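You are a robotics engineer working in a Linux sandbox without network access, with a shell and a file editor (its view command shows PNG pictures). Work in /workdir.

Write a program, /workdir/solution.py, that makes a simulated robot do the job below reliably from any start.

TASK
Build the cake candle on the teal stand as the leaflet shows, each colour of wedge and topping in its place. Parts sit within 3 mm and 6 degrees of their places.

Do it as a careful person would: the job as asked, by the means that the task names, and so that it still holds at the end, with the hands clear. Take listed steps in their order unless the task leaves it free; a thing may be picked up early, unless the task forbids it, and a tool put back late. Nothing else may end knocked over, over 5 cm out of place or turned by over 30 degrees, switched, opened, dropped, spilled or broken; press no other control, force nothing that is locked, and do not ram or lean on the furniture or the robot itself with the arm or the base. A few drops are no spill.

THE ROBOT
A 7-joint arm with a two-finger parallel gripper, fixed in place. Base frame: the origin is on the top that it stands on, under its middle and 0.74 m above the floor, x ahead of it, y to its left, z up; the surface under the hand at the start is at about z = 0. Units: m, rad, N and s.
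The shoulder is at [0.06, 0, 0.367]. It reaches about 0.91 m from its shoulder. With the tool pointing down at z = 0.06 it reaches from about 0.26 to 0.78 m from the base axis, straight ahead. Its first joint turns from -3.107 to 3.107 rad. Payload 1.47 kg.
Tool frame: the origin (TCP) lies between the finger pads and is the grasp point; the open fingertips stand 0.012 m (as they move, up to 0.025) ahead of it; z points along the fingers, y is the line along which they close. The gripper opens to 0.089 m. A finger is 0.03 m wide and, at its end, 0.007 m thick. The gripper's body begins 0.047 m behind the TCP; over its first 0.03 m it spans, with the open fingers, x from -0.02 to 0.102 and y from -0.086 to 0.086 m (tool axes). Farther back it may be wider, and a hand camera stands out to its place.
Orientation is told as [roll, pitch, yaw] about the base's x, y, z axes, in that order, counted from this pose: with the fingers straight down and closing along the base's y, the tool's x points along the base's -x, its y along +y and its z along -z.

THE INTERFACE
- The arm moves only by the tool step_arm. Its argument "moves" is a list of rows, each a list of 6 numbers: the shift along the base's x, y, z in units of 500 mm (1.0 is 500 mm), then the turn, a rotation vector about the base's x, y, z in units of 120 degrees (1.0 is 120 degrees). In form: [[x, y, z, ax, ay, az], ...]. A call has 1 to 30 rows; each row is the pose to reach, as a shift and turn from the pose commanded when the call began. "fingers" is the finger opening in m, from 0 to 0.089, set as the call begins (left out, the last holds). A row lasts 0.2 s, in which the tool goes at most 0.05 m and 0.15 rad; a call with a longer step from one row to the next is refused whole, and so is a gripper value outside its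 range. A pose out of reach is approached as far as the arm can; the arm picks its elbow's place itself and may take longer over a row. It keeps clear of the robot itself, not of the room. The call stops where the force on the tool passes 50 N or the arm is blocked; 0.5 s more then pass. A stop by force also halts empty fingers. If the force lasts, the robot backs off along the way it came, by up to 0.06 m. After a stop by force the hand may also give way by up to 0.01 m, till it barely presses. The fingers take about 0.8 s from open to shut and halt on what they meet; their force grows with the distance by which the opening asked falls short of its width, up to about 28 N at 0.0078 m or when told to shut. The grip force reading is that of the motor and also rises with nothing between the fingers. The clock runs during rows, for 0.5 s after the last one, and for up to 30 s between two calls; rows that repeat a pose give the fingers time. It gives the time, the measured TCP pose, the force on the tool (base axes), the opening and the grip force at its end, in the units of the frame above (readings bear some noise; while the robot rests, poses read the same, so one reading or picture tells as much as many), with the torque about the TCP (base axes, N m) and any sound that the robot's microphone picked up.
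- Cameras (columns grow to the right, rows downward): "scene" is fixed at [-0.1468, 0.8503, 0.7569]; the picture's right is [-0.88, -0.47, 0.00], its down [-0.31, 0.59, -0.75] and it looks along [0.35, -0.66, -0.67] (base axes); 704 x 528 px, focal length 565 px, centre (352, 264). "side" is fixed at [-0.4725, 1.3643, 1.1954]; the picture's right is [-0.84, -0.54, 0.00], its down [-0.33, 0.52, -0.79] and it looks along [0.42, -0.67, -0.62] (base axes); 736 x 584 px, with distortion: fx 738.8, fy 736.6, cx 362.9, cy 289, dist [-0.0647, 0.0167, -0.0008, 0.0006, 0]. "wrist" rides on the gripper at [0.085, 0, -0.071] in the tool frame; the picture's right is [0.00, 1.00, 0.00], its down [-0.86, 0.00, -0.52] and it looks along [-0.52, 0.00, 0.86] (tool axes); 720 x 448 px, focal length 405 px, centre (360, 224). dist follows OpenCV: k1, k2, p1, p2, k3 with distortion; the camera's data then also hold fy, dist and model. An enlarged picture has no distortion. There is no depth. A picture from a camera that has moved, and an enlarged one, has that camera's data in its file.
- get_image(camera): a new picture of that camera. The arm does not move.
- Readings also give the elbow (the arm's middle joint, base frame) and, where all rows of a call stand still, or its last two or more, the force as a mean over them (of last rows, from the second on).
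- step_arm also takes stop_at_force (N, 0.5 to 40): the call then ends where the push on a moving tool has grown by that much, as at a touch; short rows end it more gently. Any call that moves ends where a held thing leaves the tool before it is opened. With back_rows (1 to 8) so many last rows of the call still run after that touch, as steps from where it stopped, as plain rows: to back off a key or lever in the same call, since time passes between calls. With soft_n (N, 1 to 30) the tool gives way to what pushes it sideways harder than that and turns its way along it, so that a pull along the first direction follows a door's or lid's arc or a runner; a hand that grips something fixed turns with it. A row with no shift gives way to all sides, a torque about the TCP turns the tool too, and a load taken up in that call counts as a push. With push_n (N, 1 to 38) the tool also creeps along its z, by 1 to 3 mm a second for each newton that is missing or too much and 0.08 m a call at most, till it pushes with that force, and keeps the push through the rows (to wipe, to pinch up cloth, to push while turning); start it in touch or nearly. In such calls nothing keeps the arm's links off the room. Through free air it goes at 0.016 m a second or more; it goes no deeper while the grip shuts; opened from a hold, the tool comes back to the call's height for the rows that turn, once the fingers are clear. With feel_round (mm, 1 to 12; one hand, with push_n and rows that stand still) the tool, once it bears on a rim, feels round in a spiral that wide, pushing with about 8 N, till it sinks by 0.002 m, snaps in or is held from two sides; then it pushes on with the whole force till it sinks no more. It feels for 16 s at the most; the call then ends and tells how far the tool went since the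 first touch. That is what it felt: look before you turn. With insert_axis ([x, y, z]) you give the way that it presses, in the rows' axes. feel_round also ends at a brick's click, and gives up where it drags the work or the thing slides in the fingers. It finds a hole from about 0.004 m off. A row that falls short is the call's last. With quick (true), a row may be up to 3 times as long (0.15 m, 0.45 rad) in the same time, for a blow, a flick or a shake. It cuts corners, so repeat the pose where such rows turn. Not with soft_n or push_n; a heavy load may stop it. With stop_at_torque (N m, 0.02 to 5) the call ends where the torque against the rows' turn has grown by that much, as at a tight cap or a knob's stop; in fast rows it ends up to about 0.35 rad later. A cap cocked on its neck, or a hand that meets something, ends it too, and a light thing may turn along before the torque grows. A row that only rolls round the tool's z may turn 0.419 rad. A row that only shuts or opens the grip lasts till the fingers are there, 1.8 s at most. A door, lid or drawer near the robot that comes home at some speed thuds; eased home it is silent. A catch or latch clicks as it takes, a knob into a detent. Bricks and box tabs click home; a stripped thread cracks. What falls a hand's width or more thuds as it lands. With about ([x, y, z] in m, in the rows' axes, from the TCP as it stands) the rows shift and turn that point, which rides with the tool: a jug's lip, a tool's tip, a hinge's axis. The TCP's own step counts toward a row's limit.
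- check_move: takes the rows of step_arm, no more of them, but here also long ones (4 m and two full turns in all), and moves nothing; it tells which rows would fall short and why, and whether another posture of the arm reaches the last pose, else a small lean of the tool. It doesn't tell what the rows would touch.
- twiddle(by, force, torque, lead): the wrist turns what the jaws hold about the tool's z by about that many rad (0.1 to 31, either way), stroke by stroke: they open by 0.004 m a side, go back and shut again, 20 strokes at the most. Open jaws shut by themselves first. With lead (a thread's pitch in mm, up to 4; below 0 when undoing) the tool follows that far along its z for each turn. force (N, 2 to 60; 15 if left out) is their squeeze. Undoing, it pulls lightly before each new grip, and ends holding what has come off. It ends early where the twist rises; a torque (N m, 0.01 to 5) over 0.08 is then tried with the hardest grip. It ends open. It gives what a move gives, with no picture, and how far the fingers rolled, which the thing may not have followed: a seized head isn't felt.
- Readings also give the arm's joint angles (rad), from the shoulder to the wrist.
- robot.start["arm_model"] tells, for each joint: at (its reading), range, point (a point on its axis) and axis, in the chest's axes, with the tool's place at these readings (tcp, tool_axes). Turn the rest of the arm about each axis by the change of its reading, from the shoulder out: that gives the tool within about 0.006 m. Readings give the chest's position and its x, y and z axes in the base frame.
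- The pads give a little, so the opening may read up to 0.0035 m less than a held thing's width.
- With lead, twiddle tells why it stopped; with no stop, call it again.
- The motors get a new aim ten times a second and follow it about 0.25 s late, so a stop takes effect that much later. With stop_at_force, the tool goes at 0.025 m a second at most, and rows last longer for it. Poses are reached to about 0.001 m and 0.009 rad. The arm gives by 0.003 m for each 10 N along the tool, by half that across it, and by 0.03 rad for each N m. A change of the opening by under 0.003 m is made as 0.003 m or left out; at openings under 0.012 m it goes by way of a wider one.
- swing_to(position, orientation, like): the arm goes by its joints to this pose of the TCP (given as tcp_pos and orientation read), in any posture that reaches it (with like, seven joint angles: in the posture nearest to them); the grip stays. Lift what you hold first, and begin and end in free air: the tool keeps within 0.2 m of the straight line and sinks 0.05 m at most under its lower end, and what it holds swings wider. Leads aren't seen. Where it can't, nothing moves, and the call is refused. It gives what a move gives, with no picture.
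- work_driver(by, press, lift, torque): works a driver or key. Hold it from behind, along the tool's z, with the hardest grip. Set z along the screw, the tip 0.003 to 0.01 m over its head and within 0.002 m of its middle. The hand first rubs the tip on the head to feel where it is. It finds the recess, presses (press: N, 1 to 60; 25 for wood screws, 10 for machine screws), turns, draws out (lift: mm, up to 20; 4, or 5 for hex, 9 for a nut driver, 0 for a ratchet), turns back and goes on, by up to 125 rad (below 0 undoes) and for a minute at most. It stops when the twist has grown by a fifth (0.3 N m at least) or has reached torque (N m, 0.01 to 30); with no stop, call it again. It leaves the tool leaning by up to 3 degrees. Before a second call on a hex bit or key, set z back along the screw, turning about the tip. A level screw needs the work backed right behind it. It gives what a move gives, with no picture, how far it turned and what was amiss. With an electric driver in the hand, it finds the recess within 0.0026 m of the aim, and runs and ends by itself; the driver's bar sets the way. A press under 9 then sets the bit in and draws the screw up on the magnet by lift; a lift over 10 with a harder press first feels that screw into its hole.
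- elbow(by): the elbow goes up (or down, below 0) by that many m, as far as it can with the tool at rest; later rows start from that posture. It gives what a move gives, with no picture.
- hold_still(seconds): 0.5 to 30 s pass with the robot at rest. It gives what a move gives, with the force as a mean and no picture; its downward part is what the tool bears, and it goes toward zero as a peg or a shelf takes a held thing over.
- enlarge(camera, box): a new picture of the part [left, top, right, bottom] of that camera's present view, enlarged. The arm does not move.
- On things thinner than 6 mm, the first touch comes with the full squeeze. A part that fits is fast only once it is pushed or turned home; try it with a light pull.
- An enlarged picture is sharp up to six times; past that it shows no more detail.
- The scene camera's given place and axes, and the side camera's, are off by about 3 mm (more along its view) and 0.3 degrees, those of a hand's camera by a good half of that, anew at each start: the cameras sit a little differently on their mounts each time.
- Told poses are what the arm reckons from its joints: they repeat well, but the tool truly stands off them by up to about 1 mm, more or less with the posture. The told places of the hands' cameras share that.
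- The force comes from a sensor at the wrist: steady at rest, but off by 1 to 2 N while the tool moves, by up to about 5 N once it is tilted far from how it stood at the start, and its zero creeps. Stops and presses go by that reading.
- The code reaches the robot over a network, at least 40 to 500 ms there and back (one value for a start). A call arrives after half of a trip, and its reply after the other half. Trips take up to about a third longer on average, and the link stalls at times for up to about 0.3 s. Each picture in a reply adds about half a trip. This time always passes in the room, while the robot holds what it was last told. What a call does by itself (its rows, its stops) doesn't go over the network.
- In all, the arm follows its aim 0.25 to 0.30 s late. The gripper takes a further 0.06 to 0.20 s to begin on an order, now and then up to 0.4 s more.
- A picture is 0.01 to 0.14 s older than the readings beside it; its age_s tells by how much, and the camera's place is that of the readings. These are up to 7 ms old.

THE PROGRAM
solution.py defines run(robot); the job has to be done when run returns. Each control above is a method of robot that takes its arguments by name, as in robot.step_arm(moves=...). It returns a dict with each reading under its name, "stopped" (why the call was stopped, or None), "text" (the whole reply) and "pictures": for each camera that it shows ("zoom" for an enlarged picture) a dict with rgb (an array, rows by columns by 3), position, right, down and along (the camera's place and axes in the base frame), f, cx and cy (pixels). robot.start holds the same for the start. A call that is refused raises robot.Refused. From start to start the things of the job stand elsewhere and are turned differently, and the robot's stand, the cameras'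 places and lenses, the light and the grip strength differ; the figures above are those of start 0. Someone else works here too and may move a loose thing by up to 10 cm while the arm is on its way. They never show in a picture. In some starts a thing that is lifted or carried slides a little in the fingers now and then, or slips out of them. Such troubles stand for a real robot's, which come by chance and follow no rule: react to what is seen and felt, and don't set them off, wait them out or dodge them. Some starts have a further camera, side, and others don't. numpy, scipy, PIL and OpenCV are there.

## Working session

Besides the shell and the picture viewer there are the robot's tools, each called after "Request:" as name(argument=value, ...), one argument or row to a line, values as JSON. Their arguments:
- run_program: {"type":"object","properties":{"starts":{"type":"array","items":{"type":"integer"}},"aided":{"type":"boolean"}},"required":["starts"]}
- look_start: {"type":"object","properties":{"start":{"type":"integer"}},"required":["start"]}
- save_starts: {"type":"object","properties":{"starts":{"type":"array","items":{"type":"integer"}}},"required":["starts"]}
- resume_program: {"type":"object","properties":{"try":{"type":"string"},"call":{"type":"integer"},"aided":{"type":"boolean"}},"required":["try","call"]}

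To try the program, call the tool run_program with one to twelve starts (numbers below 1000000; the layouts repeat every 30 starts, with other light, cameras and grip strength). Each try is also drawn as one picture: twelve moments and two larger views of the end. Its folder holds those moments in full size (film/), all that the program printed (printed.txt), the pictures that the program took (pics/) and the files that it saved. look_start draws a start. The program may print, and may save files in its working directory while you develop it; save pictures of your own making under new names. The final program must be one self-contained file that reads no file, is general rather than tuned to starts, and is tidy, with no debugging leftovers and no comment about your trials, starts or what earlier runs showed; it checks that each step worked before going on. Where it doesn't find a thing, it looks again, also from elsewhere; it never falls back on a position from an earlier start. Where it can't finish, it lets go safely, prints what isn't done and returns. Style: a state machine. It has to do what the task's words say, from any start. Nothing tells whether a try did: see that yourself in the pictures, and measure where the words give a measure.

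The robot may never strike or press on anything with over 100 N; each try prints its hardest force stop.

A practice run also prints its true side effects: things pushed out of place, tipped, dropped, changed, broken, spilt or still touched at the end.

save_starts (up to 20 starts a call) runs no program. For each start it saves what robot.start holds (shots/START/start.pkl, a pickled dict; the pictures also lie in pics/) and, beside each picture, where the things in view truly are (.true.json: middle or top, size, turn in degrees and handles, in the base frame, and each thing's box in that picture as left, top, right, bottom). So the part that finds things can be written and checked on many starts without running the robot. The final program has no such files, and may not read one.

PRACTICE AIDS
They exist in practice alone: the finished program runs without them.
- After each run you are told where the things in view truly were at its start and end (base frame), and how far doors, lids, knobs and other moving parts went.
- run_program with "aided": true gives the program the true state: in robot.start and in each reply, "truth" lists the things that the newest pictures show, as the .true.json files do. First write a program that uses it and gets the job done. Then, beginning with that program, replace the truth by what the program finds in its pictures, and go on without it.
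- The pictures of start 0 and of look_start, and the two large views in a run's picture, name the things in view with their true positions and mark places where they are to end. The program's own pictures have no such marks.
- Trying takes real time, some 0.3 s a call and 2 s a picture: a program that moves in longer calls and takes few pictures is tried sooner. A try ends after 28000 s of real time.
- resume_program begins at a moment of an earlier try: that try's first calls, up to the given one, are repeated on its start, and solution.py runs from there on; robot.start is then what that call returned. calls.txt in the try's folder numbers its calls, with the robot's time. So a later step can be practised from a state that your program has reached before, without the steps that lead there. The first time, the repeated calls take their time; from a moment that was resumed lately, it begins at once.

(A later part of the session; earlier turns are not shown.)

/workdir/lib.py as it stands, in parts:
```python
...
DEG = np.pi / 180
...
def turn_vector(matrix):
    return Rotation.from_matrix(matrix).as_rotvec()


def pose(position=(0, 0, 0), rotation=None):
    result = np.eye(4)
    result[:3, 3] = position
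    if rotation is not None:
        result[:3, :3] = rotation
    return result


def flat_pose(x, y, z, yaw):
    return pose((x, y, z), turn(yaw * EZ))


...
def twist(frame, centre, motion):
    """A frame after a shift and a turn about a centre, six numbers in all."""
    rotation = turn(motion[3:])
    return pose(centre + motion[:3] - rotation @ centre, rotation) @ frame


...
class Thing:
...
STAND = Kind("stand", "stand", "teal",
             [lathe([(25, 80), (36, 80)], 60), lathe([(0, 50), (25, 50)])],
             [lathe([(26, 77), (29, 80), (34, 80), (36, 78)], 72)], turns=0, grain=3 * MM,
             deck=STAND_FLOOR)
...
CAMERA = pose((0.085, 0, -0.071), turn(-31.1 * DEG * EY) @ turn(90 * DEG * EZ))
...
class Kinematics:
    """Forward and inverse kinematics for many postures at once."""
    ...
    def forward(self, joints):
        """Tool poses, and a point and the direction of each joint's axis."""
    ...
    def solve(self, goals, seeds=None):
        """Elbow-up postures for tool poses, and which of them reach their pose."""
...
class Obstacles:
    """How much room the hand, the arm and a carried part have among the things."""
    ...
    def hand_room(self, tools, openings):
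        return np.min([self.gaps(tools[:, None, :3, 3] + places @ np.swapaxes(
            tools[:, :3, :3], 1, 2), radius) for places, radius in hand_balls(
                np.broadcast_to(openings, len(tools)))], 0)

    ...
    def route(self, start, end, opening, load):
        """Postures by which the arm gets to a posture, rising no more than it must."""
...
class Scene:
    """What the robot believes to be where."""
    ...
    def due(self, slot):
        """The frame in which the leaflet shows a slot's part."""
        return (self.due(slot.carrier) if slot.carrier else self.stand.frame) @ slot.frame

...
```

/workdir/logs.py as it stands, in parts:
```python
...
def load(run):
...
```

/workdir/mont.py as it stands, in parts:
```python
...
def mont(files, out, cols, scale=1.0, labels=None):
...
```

View /workdir/runs/033_start428/film.png

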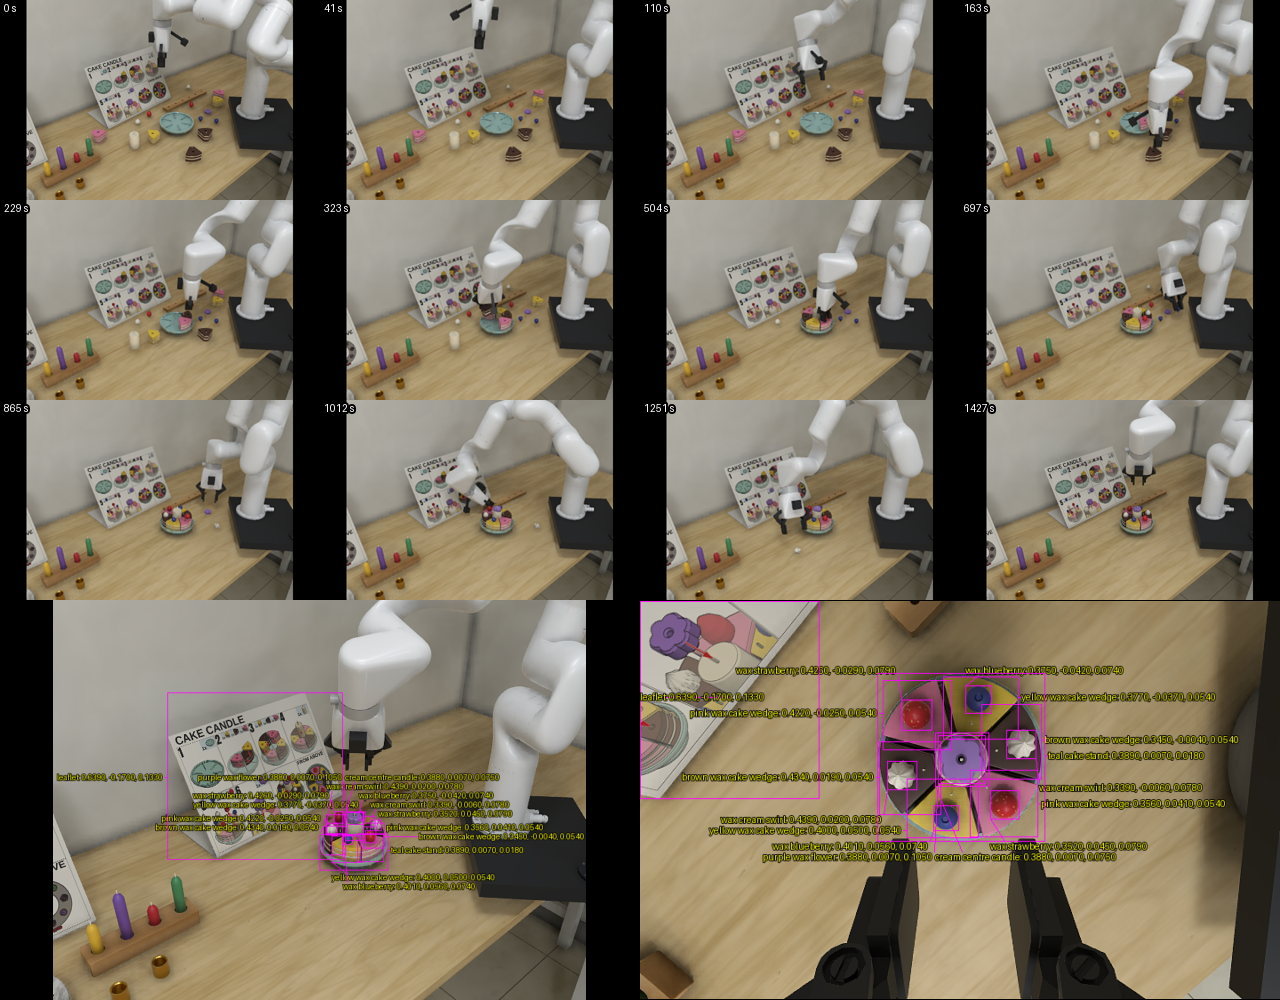

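```bash
cd /workdir && ls runs/033_start428/pics/*wrist.png | wc -l; cat mont.py | head -30; cat runs/033_start428/pics/003_wrist.json; python3 - <<'EOF'
import json,glob
t={int(l.split()[0]):l.split()[1] for l in open('/workdir/runs/033_start428/calls.txt') if l[0].isdigit() or l.strip()[0].isdigit()}
out=[]
for f in sorted(glob.glob('/workdir/runs/033_start428/pics/*wrist.json')):
    d=json.load(open(f)); n=int(f.split('/')[-1][:3]); out.append('%d:%s(%.2f,%.2f,%.2f)'%(n,t.get(n,'0').split('.')[0],*d['position']))
print(' '.join(out))
EOF
```

```text
131
import sys, cv2, numpy as np
def mont(files, out, cols, scale=1.0, labels=None):
    ims=[cv2.imread(f) if isinstance(f,str) else f for f in files]
    h=max(i.shape[0] for i in ims); w=max(i.shape[1] for i in ims)
    rows=(len(ims)+cols-1)//cols
    M=np.zeros((rows*h,cols*w,3),np.uint8)
    for k,i in enumerate(ims):
        i=i.copy()
        if labels: cv2.putText(i,str(labels[k]),(5,22),0,0.7,(0,0,255),2)
        M[k//cols*h:k//cols*h+i.shape[0],k%cols*w:k%cols*w+i.shape[1]]=i
    if scale!=1: M=cv2.resize(M,None,fx=scale,fy=scale,interpolation=cv2.INTER_AREA if scale<1 else cv2.INTER_CUBIC)
    cv2.imwrite(out,M)
{"position": [0.3758, -0.0387, 0.4518], "right": [-0.0014, 1.0, 0.0003], "down": [0.8557, 0.001, 0.5176], "along": [0.5176, 0.0011, -0.8557], "f": 405.2, "cx": 360.0, "cy": 224.0, "age_s": 0.029}0:0(0.38,-0.04,0.39) 3:3(0.38,-0.04,0.45) 30:55(0.54,0.12,0.49) 32:60(0.54,0.12,0.49) 35:67(0.54,0.12,0.49) 39:78(0.33,-0.21,0.49) 43:85(0.36,0.24,0.52) 47:109(0.45,-0.27,0.49) 51:118(0.36,0.48,0.52) 55:127(0.81,0.09,0.49) 59:135(0.35,-0.23,0.37) 62:140(0.39,0.01,0.33) 67:150(0.82,0.13,0.18) 77:171(0.30,-0.02,0.21) 85:188(0.30,0.13,0.23) 90:196(0.42,-0.06,0.19) 94:203(0.39,0.23,0.18) 103:223(0.32,0.07,0.20) 110:234(0.32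,0.07,0.20) 117:249(0.32,0.07,0.21) 124:264(0.32,0.07,0.21) 133:287(0.25,0.05,0.23) 136:292(0.45,0.19,0.18) 144:306(0.46,-0.06,0.21) 152:323(0.38,-0.14,0.23) 155:332(0.08,-0.24,0.18) 164:350(0.48,0.04,0.20) 171:364(0.51,-0.08,0.23) 175:374(0.37,0.09,0.15) 184:391(0.40,0.13,0.17) 191:409(0.52,0.07,0.23) 195:414(0.27,-0.28,0.11) 204:436(0.29,0.08,0.14) 212:451(0.40,0.16,0.23) 216:459(0.62,0.22,0.21) 223:472(0.33,-0.05,0.24) 231:488(0.30,-0.05,0.25) 234:495(0.49,0.07,0.20) 238:505(0.33,-0.05,0.24) 245:517(0.33,-0.05,0.24) 253:537(0.30,-0.05,0.25) 257:545(0.20,-0.44,0.12) 261:551(0.53,-0.19,0.16) 265:563(0.55,-0.15,0.17) 273:583(0.28,0.09,0.21) 281:604(0.26,0.10,0.26) 285:609(0.49,-0.08,0.18) 291:622(0.31,0.09,0.16) 297:635(0.37,-0.09,0.18) 302:649(0.43,0.14,0.18) 305:652(0.58,0.09,0.18) 309:662(0.52,-0.06,0.17) 312:671(0.62,0.16,0.12) 316:684(0.52,0.04,0.15) 327:706(0.55,0.15,0.18) 333:719(0.55,0.15,0.18) 336:726(0.69,0.18,0.12) 341:733(0.55,0.17,0.18) 349:752(0.32,-0.12,0.14) 357:767(0.25,-0.06,0.26) 360:774(0.14,-0.14,0.15) 363:783(0.26,-0.14,0.12) 371:798(0.38,-0.16,0.16) 378:813(0.37,-0.15,0.26) 381:824(0.27,-0.25,0.18) 384:831(0.42,-0.11,0.16) 387:837(0.36,-0.25,0.17) 395:854(0.48,-0.09,0.21) 402:868(0.48,-0.12,0.27) 405:873(0.42,-0.37,0.18) 408:881(0.37,-0.45,0.17) 417:902(0.52,0.04,0.21) 424:922(0.53,0.07,0.26) 428:929(0.21,0.05,0.15) 432:938(0.38,-0.08,0.16) 440:961(0.33,-0.01,0.20) 447:975(0.45,0.15,0.26) 452:985(0.22,-0.22,0.15) 455:990(0.16,-0.16,0.18) 462:1004(0.44,0.06,0.26) 469:1019(0.44,-0.08,0.29) 473:1026(0.27,0.15,0.19) 477:1034(0.21,-0.05,0.19) 481:1047(0.46,-0.05,0.19) 484:1052(0.21,0.10,0.19) 487:1057(0.35,0.07,0.26) 495:1080(0.36,-0.38,0.11) 501:1097(0.36,-0.38,0.12) 504:1101(0.16,-0.35,0.14) 507:1108(0.31,-0.33,0.20) 514:1123(0.53,-0.08,0.08) 521:1135(0.53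,-0.08,0.08) 526:1145(0.13,0.10,0.14) 531:1157(0.13,-0.11,0.14) 534:1164(0.33,-0.09,0.11) 539:1171(0.26,0.13,0.12) 544:1178(0.13,-0.11,0.14) 549:1189(0.31,-0.12,0.11) 559:1213(0.31,-0.12,0.12) 563:1219(0.36,-0.02,0.14) 567:1228(0.49,-0.10,0.19) 578:1255(0.28,0.13,0.09) 585:1271(0.30,0.13,0.27) 588:1276(0.41,-0.06,0.22) 592:1284(0.31,0.08,0.12) 604:1307(0.14,-0.11,0.15) 610:1318(0.17,0.06,0.14) 614:1327(0.39,-0.10,0.12) 623:1346(0.37,0.23,0.13) 629:1359(0.37,0.23,0.13) 632:1364(0.59,0.26,0.11) 635:1370(0.40,0.20,0.18) 639:1377(0.54,0.06,0.12) 643:1383(0.50,0.19,0.20) 651:1401(0.57,0.16,0.18) 657:1415(0.57,0.16,0.18) 661:1423(0.69,0.03,0.12) 664:0(0.55,0.02,0.17) 672:0(0.47,0.19,0.19) 678:0(0.47,0.19,0.19) 681:0(0.34,0.26,0.12) 684:0(0.54,0.22,0.18) 693:0(0.43,-0.16,0.20) 699:0(0.43,-0.16,0.20) 703:0(0.29,-0.24,0.16) 706:0(0.32,-0.21,0.18) 714:0(0.42,-0.01,0.21) 721:0(0.25,-0.06,0.26) 723:0(0.28,-0.06,0.26) 725:0(0.50,0.07,0.26) 727:0(0.39,0.01,0.38)
```

```bash
cd /workdir && python3 - <<'EOF'
import glob
from mont import mont
fs=sorted(glob.glob('runs/033_start428/pics/*wrist.png'))
n=lambda f:int(f.split('/')[-1][:3])
a=[f for f in fs if 257<=n(f)<=424]; mont(a,'tmp/m1.png',6,0.42,[n(f) for f in a])
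a=[f for f in fs if 424<n(f)<=592]; mont(a,'tmp/m2.png',6,0.42,[n(f) for f in a])
a=[f for f in fs if 592<n(f)]; mont(a,'tmp/m3.png',6,0.42,[n(f) for f in a])
EOF
```

```text
(no output)
```

View /workdir/tmp/m1.png

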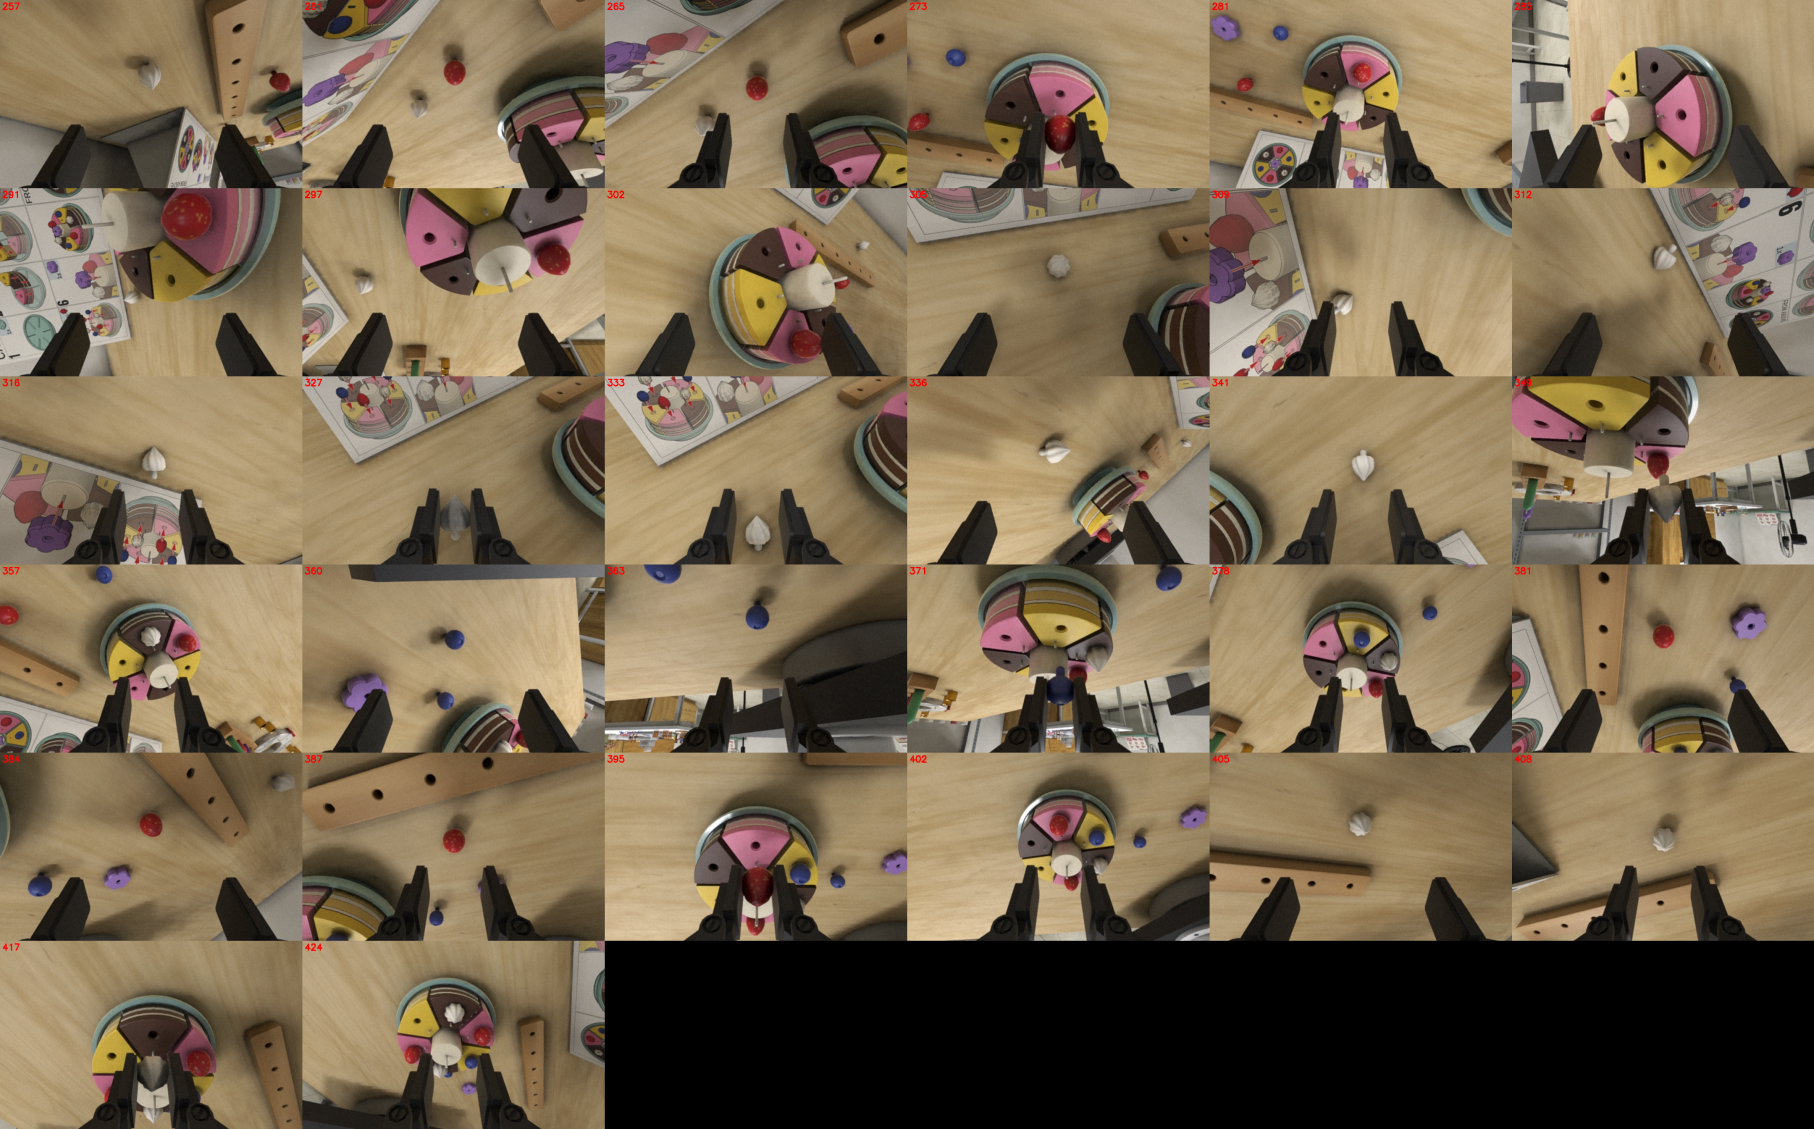

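View /workdir/tmp/m2.png

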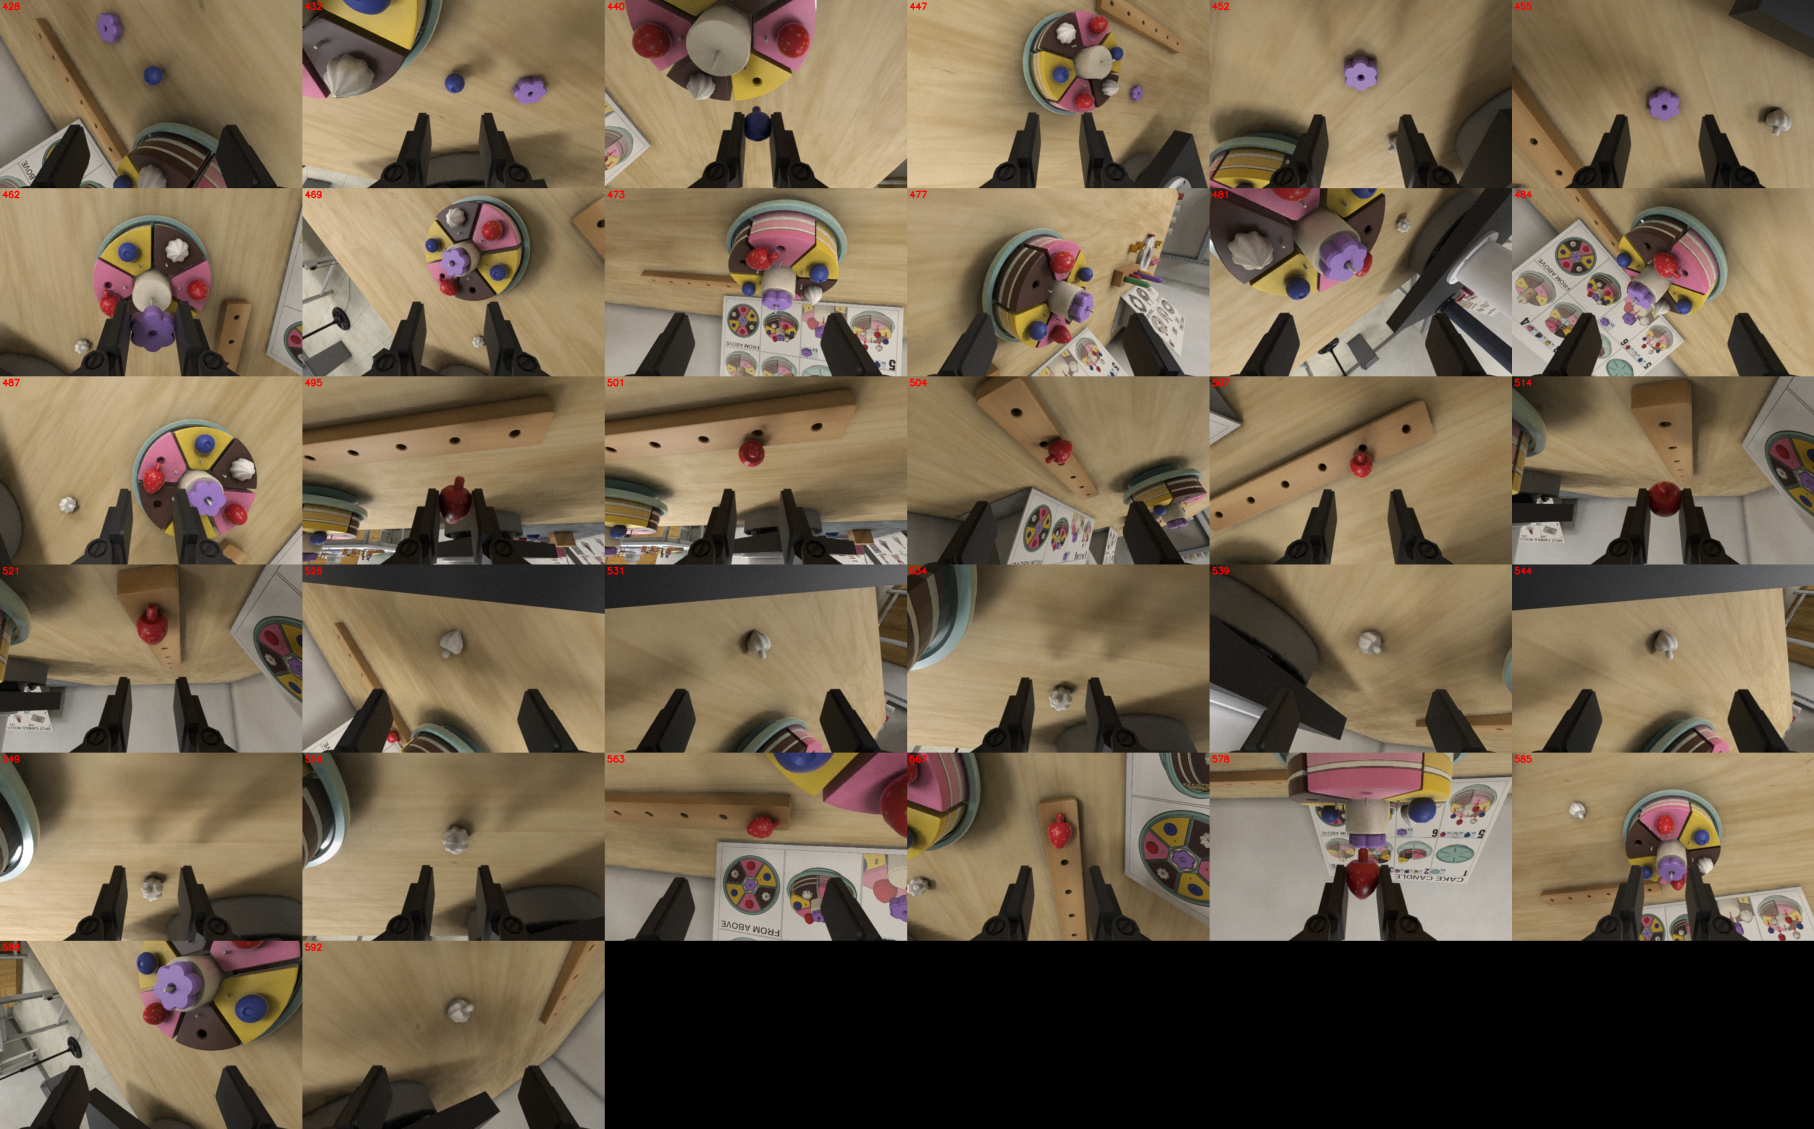

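```bash
cd /workdir && python3 - <<'EOF'
import glob,json
calls=[l.split() for l in open('runs/033_start428/calls.txt')]
print(calls[0],calls[1])
calls=[c for c in calls if c[0].isdigit()]
pics=[int(f.split('/')[-1][:3]) for f in sorted(glob.glob('runs/033_start428/pics/*wrist.json'))][1:]
gi=[int(c[0]) for c in calls if c[3]=='get_image']
print(len(pics),len(gi))
prev=0;out=[]
for p,g in zip(pics,gi):
    if p-g!=prev: out.append((p,g,p-g-prev))
    prev=p-g
print(out)
k=pics.index(440)
for c in calls:
    if gi[k]<=int(c[0])<=gi[k+4]: print(*c)
for n in (440,447,452,455): print(n,open(f'runs/033_start428/pics/{n}_wrist.json').read())
EOF
cat src/dev_wrap.py
```

```text
['1', '1.3', 's', 'step_arm'] ['2', '3.5', 's', 'elbow']
130 130
[(30, 24, 6), (35, 28, 1), (39, 31, 1), (43, 34, 1), (47, 37, 1), (51, 40, 1), (55, 43, 1), (59, 46, 1), (62, 48, 1), (67, 52, 1), (77, 60, 2), (85, 67, 1), (90, 71, 1), (94, 74, 1), (103, 82, 1), (110, 88, 1), (117, 94, 1), (124, 100, 1), (133, 107, 2), (144, 117, 1), (152, 124, 1), (164, 134, 2), (175, 144, 1), (184, 152, 1), (195, 162, 1), (204, 170, 1), (216, 181, 1), (231, 195, 1), (238, 201, 1), (253, 215, 1), (265, 226, 1), (281, 241, 1), (297, 256, 1), (309, 267, 1), (327, 283, 2), (341, 296, 1), (357, 311, 1), (371, 324, 1), (395, 347, 1), (417, 368, 1), (432, 382, 1), (452, 401, 1), (473, 421, 1), (495, 442, 1), (521, 467, 1), (549, 494, 1), (578, 522, 1), (604, 544, 4), (610, 549, 1), (639, 577, 1), (672, 609, 1), (714, 650, 1)]
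390 842.9 s get_image
391 845.2 s step_arm
392 847.7 s step_arm
393 851.1 s step_arm
394 852.7 s step_arm
395 854.3 s step_arm
396 856.6 s swing_to
397 856.8 s get_image
398 861.4 s step_arm
399 863.3 s swing_to
400 865.2 s swing_to
401 865.5 s get_image
402 868.2 s step_arm
403 871.5 s swing_to
404 871.7 s get_image
405 873.1 s step_arm
406 876.7 s step_arm
407 879.7 s step_arm
408 881.5 s step_arm
409 883.1 s step_arm
410 888.2 s swing_to
411 888.5 s get_image
440 {"position": [0.3338, -0.0101, 0.2009], "right": [-0.7029, 0.7113, -0.0006], "down": [0.5374, 0.5316, 0.6547], "along": [0.466, 0.4598, -0.756], "f": 405.2, "cx": 360.0, "cy": 224.0, "age_s": 0.036}
447 {"position": [0.4538, 0.1479, 0.2616], "right": [-0.4782, -0.7242, 0.497], "down": [-0.8066, 0.5859, 0.0775], "along": [-0.3473, -0.3638, -0.8643], "f": 405.2, "cx": 360.0, "cy": 224.0, "age_s": 0.024}
452 {"position": [0.2169, -0.224, 0.1489], "right": [-0.9897, 0.1429, -0.0014], "down": [0.1068, 0.7465, 0.6568], "along": [0.0949, 0.6499, -0.7541], "f": 405.2, "cx": 360.0, "cy": 224.0, "age_s": 0.029}
455 {"position": [0.1602, -0.161, 0.1796], "right": [-0.3962, 0.9182, 0.001], "down": [0.8563, 0.3691, 0.3615], "along": [0.3315, 0.1441, -0.9324], "f": 405.2, "cx": 360.0, "cy": 224.0, "age_s": 0.036}


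# ================= dev only
import pickle as _pk, time as _time, traceback as _tb
_TRUE={'pink wax cake wedge':'pink wedge','brown wax cake wedge':'brown wedge','yellow wax cake wedge':'yellow wedge','wax strawberry':'strawberry','wax blueberry':'blueberry','wax cream swirl':'cream swirl','cream centre candle':'candle','purple wax flower':'flower','topping rack':'rack','leaflet':'leaflet'}
_T={'truth':[],'out':None,'n':0,'pic':0,'t0':_time.process_time()}
def _name(t): return 'stand' if 'stand' in t['name'] else _TRUE.get(t['name'])
def _fmt(x):
    if isinstance(x,Thing):
        c=place(x.frame,(x.kind.corners.min(0)+x.kind.corners.max(0))/2)
        s='<%s %s t%.0f y%.0f'%(x.kind.name,np.round(c*1000).astype(int).tolist(),tilt_of(x.frame)/DEG,(yaw_of(x.frame) if x.upright else bearing(x.frame[:3,2]))/DEG)
        if x.kind.family=='wedge' and not x.upright: s+=' up%s'%np.round(x.frame[2,:3],1).tolist()
        T=[t for t in _T['truth'] if _name(t)==x.kind.name]
        if T:
            t=min(T,key=lambda t:norm(t['centre']-c)); s+=' ERR %s t%.0f'%(np.round((c-t['centre'])*1000,1).tolist(),t['tilt'])
            if x.kind.turns or x.kind.family in('stand','leaflet'): s+=' dy%.1f'%(wrap(yaw_of(x.frame)-t['yaw']*DEG,2*np.pi/(x.kind.turns or 1))/DEG)
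        return s+'>'
    if isinstance(x,Transfer):
        G=x.goal.frame@x.grasp
        return '<cost%.1f w%.0f op%.0f way%.0f place%.0f goal %s t%.0f drop%.1f>'%(x.cost,x.width*1e3,x.opening*1e3,np.arccos(x.way[2]/norm(x.way))/DEG,180-tilt_of(G)/DEG,np.round(x.goal.frame[:3,3]*1e3).astype(int).tolist(),tilt_of(x.goal.frame)/DEG,x.goal.drop*1e3)
    if isinstance(x,np.ndarray): return str(np.round(x,2 if x.dtype!=bool else 0).tolist()) if x.dtype!=bool else str(x.tolist())
    if isinstance(x,(float,np.floating)): return '%.2f'%x
    return str(x)
def D(*a):
    if a[0]=='held' and 'log' in _T: _T['log'][_T['last']][2]['held']=(a[2].kind.name,a[2].frame.copy())
    if _T['out']: _T['out'].write('%4d p%-3d %5.0fs '%(_T['n'],_T['pic'],_time.process_time()-_T['t0'])+' '.join(map(_fmt,a))+'\n'); _T['out'].flush()
class _Rec:
    def __init__(s,r):
        s._r=r; s.Refused=r.Refused; s.start={k:v for k,v in r.start.items() if k!='truth'}; s.log=[('start',{},s._slim(r.start))]
    def _slim(s,r):
        r=dict(r)
        if r.get('pictures'): r['pictures']={k:{a:(cv2.imencode('.png',b)[1] if a=='rgb' else b) for a,b in p.items()} for k,p in r['pictures'].items()}
        return r
    def __getattr__(s,name):
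        def call(**kw):
            _T['n']+=1
            try: r=getattr(s._r,name)(**kw)
            except s.Refused as e: s.log.append((name,kw,str(e))); D('REFUSED',name,e); raise
            s.log.append((name,kw,s._slim(r)))
            if r.get('pictures'): _T['pic']+=1; _T['truth']=r.get('truth') or []; _T['last']=len(s.log)-1; _T['log']=s.log
            if r.get('stopped') and not(kw.get('stop_at_force')): D('STOPPED',name,r['stopped'])
            return {k:v for k,v in r.items() if k!='truth'}
        return call
_run=run
def run(robot):
    _T['out']=open('trace.txt','w'); rec=_Rec(robot)
    try: _run(rec)
    except Exception: D(_tb.format_exc()); print(_tb.format_exc()[-600:])
    finally:
        try:
            for cam in ('scene','wrist'): rec.get_image(camera=cam)
        except Exception: pass
        _pk.dump(rec.log,open('log.pkl','wb'))
```

```bash
cd /workdir && ls runs | cut -d_ -f1 | uniq -c | tr '\n' ' '; echo; for r in runs/026_*; do echo $r $(grep -c REFUSED $r/trace.txt) $(wc -l < $r/calls.txt) $(ls $r/pics | tail -1); done; grep -h REFUSED runs/02[3-6]*/trace.txt | cut -c18- | sort | uniq -c | sort -rn | head; grep -h -A1 "REFUSED" runs/026_*/trace.txt | head -20 | cut -c1-220
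```

```text
      1 003       1 004       1 005       1 006       1 007       8 008       2 009       8 010       6 011       1 012       6 013       8 014       8 015      12 016       6 017       6 018      12 019      12 020       9 021       9 022       2 023       8 024      12 025       8 026      10 027       4 029       4 033 
runs/026_start391 0 440 492_wrist.png
runs/026_start395 3 522 578_wrist.png
runs/026_start400 0 522 577_wrist.png
runs/026_start403 1 420 474_wrist.png
runs/026_start408 3 583 642_wrist.png
runs/026_start412 3 463 521_wrist.png
runs/026_start416 0 424 475_wrist.png
runs/026_start419 0 480 535_wrist.png
     18 REFUSED swing_to it found no way there; nothing moved
 169 p35     92s REFUSED swing_to it found no way there; nothing moved
 169 p35     92s split 3 [0.47, 0.33, 0.01, 2.3, -0.34, 0.43, -1.9] [0.31, 0.45, 0.02, 2.78, -0.73, -0.94, -0.09]
--
 341 p65    144s REFUSED swing_to it found no way there; nothing moved
 341 p65    144s split 3 [-0.1, 0.13, 0.01, 2.42, -0.01, 0.58, -0.14] [0.83, 0.69, -0.02, 1.61, -0.52, 2.06, 2.74]
--
 392 p73    154s REFUSED swing_to it found no way there; nothing moved
 392 p73    154s split 3 [-0.68, 0.07, 0.05, 2.38, 0.72, 1.4, 2.86] [-0.65, 0.55, 0.06, 2.87, 1.8, 1.48, 2.85]
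--
  72 p19     52s REFUSED swing_to it found no way there; nothing moved
  72 p19     52s split 3 [1.63, 0.54, 0.01, 2.07, -0.49, 1.0, -0.46] [1.39, 0.77, 0.07, 1.86, 0.84, 1.27, -2.65]
--
 137 p30    117s REFUSED swing_to it found no way there; nothing moved
 137 p30    117s split 3 [-0.99, 0.38, 0.03, 2.19, 0.31, 0.24, 2.61] [-1.49, 0.97, 0.12, 1.64, 1.18, 1.28, -2.57]
--
 211 p42    134s REFUSED swing_to it found no way there; nothing moved
 211 p42    134s split 3 [-0.72, 0.66, -0.04, 2.32, 0.56, -0.63, -0.09] [-0.69, 0.17, 0.0, 2.5, 1.83, 0.4, -0.89]
 213 p42    134s REFUSED swing_to it found no way there; nothing moved
 213 p42    134s split 2 [-0.74, 0.41, 0.0, 2.43, 1.08, -0.12, -0.39] [-0.69, 0.17, 0.0, 2.5, 1.83, 0.4, -0.89]
--
```

```bash
cd /workdir && cat > tmp/k1.py <<'EOF'
import sys,json,pickle; sys.path.insert(0,'/workdir')
from lib import *
import lib
start=pickle.load(open('shots/428/start.pkl','rb')); K=Kinematics(start)
def tool(n,run='033_start428'):
    d=json.load(open(f'runs/{run}/pics/{n:03d}_wrist.json'))
    R=np.c_[d['right'],d['down'],d['along']]; u,_,v=np.linalg.svd(R)
    return pose(d['position'],u@v)@np.linalg.inv(CAMERA)
T=np.array([tool(n) for n in (440,447,452,455)])
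J,g=K.solve(T); print(np.round(J,2),g); print(np.round(T[:,:3,3],3)); print(np.round(T[:,:3,2],2))
sc=Scene(); sc.stand=Thing(STAND,flat_pose(.389,.007,0,-135*DEG))
th=[sc.stand]+[Thing(s.kind,sc.due(s)) for s in sc.slots[:-1]]
sides=np.array([[1,0,-2.],[-1,0,-2],[0,1,-2],[0,-1,-2]])
ob=Obstacles(K,th,np.zeros((0,3)),sides,0,[],0)
for op in (0.051,):
    r=ob.route(J[1],J[2],op,None); print(op,np.round(r,2))
    P=np.vstack([np.linspace(a,b,12) for a,b in itertools.pairwise([J[1],*r])])
    F=K.forward(P)[0]
    for p,f,h in zip(P,F,ob.hand_room(F,op)): print(np.round(p,2),np.round(f[:3,3],3),np.round(f[:3,2],2),round(h*1e3))
EOF
python3 tmp/k1.py
```

```text
[[ 0.18 -0.07 -0.01  2.8   0.34  0.29  2.21]
 [ 0.71  0.15 -0.01  2.41 -0.67  1.07  1.64]
 [-0.65 -0.13 -0.03  3.04  0.45  0.34  0.61]
 [-0.67 -0.14  0.03  3.05 -0.44  0.35  2.51]] [ True  True  True  True]
[[ 0.402  0.057  0.145]
 [ 0.388  0.131  0.174]
 [ 0.231 -0.129  0.094]
 [ 0.226 -0.133  0.095]]
[[ 0.12  0.12 -0.99]
 [ 0.12 -0.61 -0.78]
 [ 0.03  0.17 -0.98]
 [-0.16 -0.07 -0.99]]
0.051 [[-0.   -0.14 -0.02  2.73 -0.22  0.85  1.21]
 [-0.72 -0.43 -0.02  3.05  0.23  0.63  0.78]
 [-0.65 -0.13 -0.03  3.04  0.45  0.34  0.61]]
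[ 0.71  0.15 -0.01  2.41 -0.67  1.07  1.64] [0.388 0.131 0.174] [ 0.12 -0.61 -0.78] 15
[ 0.65  0.12 -0.01  2.43 -0.63  1.05  1.6 ] [0.385 0.111 0.172] [ 0.05 -0.6  -0.8 ] 15
[ 0.58  0.1  -0.01  2.46 -0.59  1.03  1.56] [0.38  0.092 0.17 ] [-0.01 -0.57 -0.82] 15
[ 0.52  0.07 -0.01  2.49 -0.55  1.01  1.52] [0.375 0.074 0.168] [-0.06 -0.54 -0.84] 15
[ 0.45  0.05 -0.02  2.52 -0.51  0.99  1.48] [0.369 0.057 0.166] [-0.11 -0.5  -0.86] 15
[ 0.39  0.02 -0.02  2.55 -0.47  0.97  1.44] [0.363 0.041 0.165] [-0.16 -0.46 -0.87] 15
[ 0.32 -0.01 -0.02  2.58 -0.43  0.95  1.4 ] [0.356 0.026 0.163] [-0.2  -0.41 -0.89] 15
[ 0.26 -0.03 -0.02  2.61 -0.38  0.93  1.36] [0.349 0.012 0.162] [-0.23 -0.36 -0.9 ] 15
[ 0.19 -0.06 -0.02  2.64 -0.34  0.91  1.33] [ 0.342 -0.001  0.16 ] [-0.25 -0.31 -0.92] 15
[ 0.13 -0.09 -0.02  2.67 -0.3   0.89  1.29] [ 0.335 -0.013  0.159] [-0.27 -0.26 -0.93] 15
[ 0.06 -0.11 -0.02  2.7  -0.26  0.87  1.25] [ 0.327 -0.024  0.158] [-0.28 -0.21 -0.94] 15
[-0.   -0.14 -0.02  2.73 -0.22  0.85  1.21] [ 0.32  -0.035  0.157] [-0.28 -0.16 -0.95] 15
[-0.   -0.14 -0.02  2.73 -0.22  0.85  1.21] [ 0.32  -0.035  0.157] [-0.28 -0.16 -0.95] 15
[-0.07 -0.17 -0.02  2.76 -0.18  0.83  1.17] [ 0.312 -0.045  0.156] [-0.28 -0.1  -0.96] 15
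[-0.14 -0.19 -0.02  2.79 -0.14  0.81  1.13] [ 0.305 -0.055  0.155] [-0.27 -0.06 -0.96] 15
[-0.2  -0.22 -0.02  2.82 -0.1   0.79  1.09] [ 0.297 -0.064  0.153] [-0.25 -0.01 -0.97] 15
[-0.27 -0.24 -0.02  2.85 -0.06  0.77  1.05] [ 0.289 -0.073  0.152] [-0.23  0.03 -0.97] 15
[-0.33 -0.27 -0.02  2.88 -0.02  0.75  1.01] [ 0.282 -0.082  0.151] [-0.2   0.07 -0.98] 15
[-0.4  -0.3  -0.02  2.91  0.02  0.73  0.97] [ 0.274 -0.091  0.15 ] [-0.17  0.1  -0.98] 15
[-0.46 -0.32 -0.02  2.93  0.06  0.71  0.93] [ 0.266 -0.099  0.149] [-0.13  0.13 -0.98] 15
[-0.53 -0.35 -0.02  2.96  0.11  0.69  0.89] [ 0.257 -0.107  0.148] [-0.1   0.15 -0.98] 15
[-0.59 -0.38 -0.02  2.99  0.15  0.67  0.85] [ 0.249 -0.114  0.146] [-0.06  0.16 -0.99] 15
[-0.66 -0.4  -0.02  3.02  0.19  0.65  0.81] [ 0.24  -0.122  0.145] [-0.01  0.17 -0.99] 15
[-0.72 -0.43 -0.02  3.05  0.23  0.63  0.78] [ 0.231 -0.129  0.144] [ 0.03  0.17 -0.98] 15
[-0.72 -0.43 -0.02  3.05  0.23  0.63  0.78] [ 0.231 -0.129  0.144] [ 0.03  0.17 -0.98] 15
[-0.72 -0.4  -0.02  3.05  0.25  0.6   0.76] [ 0.232 -0.129  0.139] [ 0.03  0.17 -0.98] 15
[-0.71 -0.37 -0.02  3.05  0.27  0.58  0.74] [ 0.233 -0.128  0.135] [ 0.03  0.18 -0.98] 15
[-0.7  -0.35 -0.02  3.05  0.29  0.55  0.73] [ 0.234 -0.128  0.131] [ 0.04  0.18 -0.98] 15
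[-0.7  -0.32 -0.02  3.05  0.31  0.53  0.71] [ 0.235 -0.128  0.126] [ 0.04  0.18 -0.98] 15
[-0.69 -0.29 -0.02  3.05  0.33  0.5   0.7 ] [ 0.235 -0.128  0.122] [ 0.04  0.18 -0.98] 15
[-0.68 -0.26 -0.02  3.05  0.35  0.47  0.68] [ 0.235 -0.128  0.117] [ 0.04  0.18 -0.98] 15
[-0.68 -0.24 -0.02  3.05  0.37  0.45  0.67] [ 0.235 -0.128  0.112] [ 0.04  0.18 -0.98] 15
[-0.67 -0.21 -0.02  3.05  0.39  0.42  0.65] [ 0.234 -0.128  0.108] [ 0.04  0.18 -0.98] 15
[-0.66 -0.18 -0.02  3.05  0.41  0.4   0.64] [ 0.234 -0.128  0.103] [ 0.03  0.18 -0.98] 15
[-0.66 -0.15 -0.02  3.04  0.43  0.37  0.62] [ 0.232 -0.129  0.098] [ 0.03  0.17 -0.98] 15
[-0.65 -0.13 -0.03  3.04  0.45  0.34  0.61] [ 0.231 -0.129  0.094] [ 0.03  0.17 -0.98] 15
```

```bash
cd /workdir && cat >> tmp/k1.py <<'EOF'
print('direct')
lib.ROOMY=0.06
P=np.linspace(J[1],J[2],21); F=K.forward(P)[0]
for op in (0.03,0.051): print(np.round(ob.hand_room(F,op)*1e3))
print(np.round(F[::2,:3,3],3))
mid=F[10]
L=np.array([twist(a,a[:3,3],np.r_[(b-a)[:3,3],turn_vector(b[:3,:3]@a[:3,:3].T)]*k/10) for a,b in ((F[0],mid),(mid,F[-1])) for k in range(11)])
print('straight legs',np.round(ob.hand_room(L,.051)*1e3))
L=np.array([twist(a,a[:3,3],np.r_[(b-a)[:3,3],turn_vector(b[:3,:3]@a[:3,:3].T)]*k/20) for a,b in ((F[0],F[-1]),) for k in range(21)])
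print('straight',np.round(ob.hand_room(L,.051)*1e3))
EOF
python3 tmp/k1.py | sed -n '/direct/,$p'; ls runs/033_start428/film | head -30;  python3 - <<'EOF'
import glob
from mont import mont
mont([f'runs/033_start428/pics/{n}_wrist.png' for n in (447,452,455,462)],'tmp/m1.png',2,1.0,[447,452,455,462])
EOF
```

```text
direct
[60. 60. 51. 39. 29. 16.  7.  6. 11.  3. -3.  1.  8. 16. 23. 32. 44. 59.
 60. 60. 60.]
[60. 60. 53. 38. 29. 21.  8.  1.  3. 10. -0. -3.  1.  8. 15. 24. 36. 51.
 60. 60. 60.]
[[ 0.388  0.131  0.174]
 [ 0.375  0.095  0.157]
 [ 0.36   0.065  0.144]
 [ 0.347  0.039  0.133]
 [ 0.334  0.015  0.124]
 [ 0.322 -0.008  0.117]
 [ 0.311 -0.031  0.111]
 [ 0.297 -0.055  0.106]
 [ 0.28  -0.081  0.102]
 [ 0.259 -0.106  0.098]
 [ 0.231 -0.129  0.094]]
straight legs [60. 60. 60. 51. 40. 33. 21.  8.  3.  9. -0. -0. -3.  5. 16. 24. 34. 47.
 60. 60. 60. 60.]
straight [60. 60. 60. 58. 50. 42. 30. 21. 17. 20. 16. 13. 18. 25. 33. 41. 51. 60.
 60. 60. 60.]
00_0s.png
01_41s.png
02_110s.png
03_163s.png
04_229s.png
05_323s.png
06_504s.png
07_697s.png
08_865s.png
09_1012s.png
10_1251s.png
11_1427s.png
```

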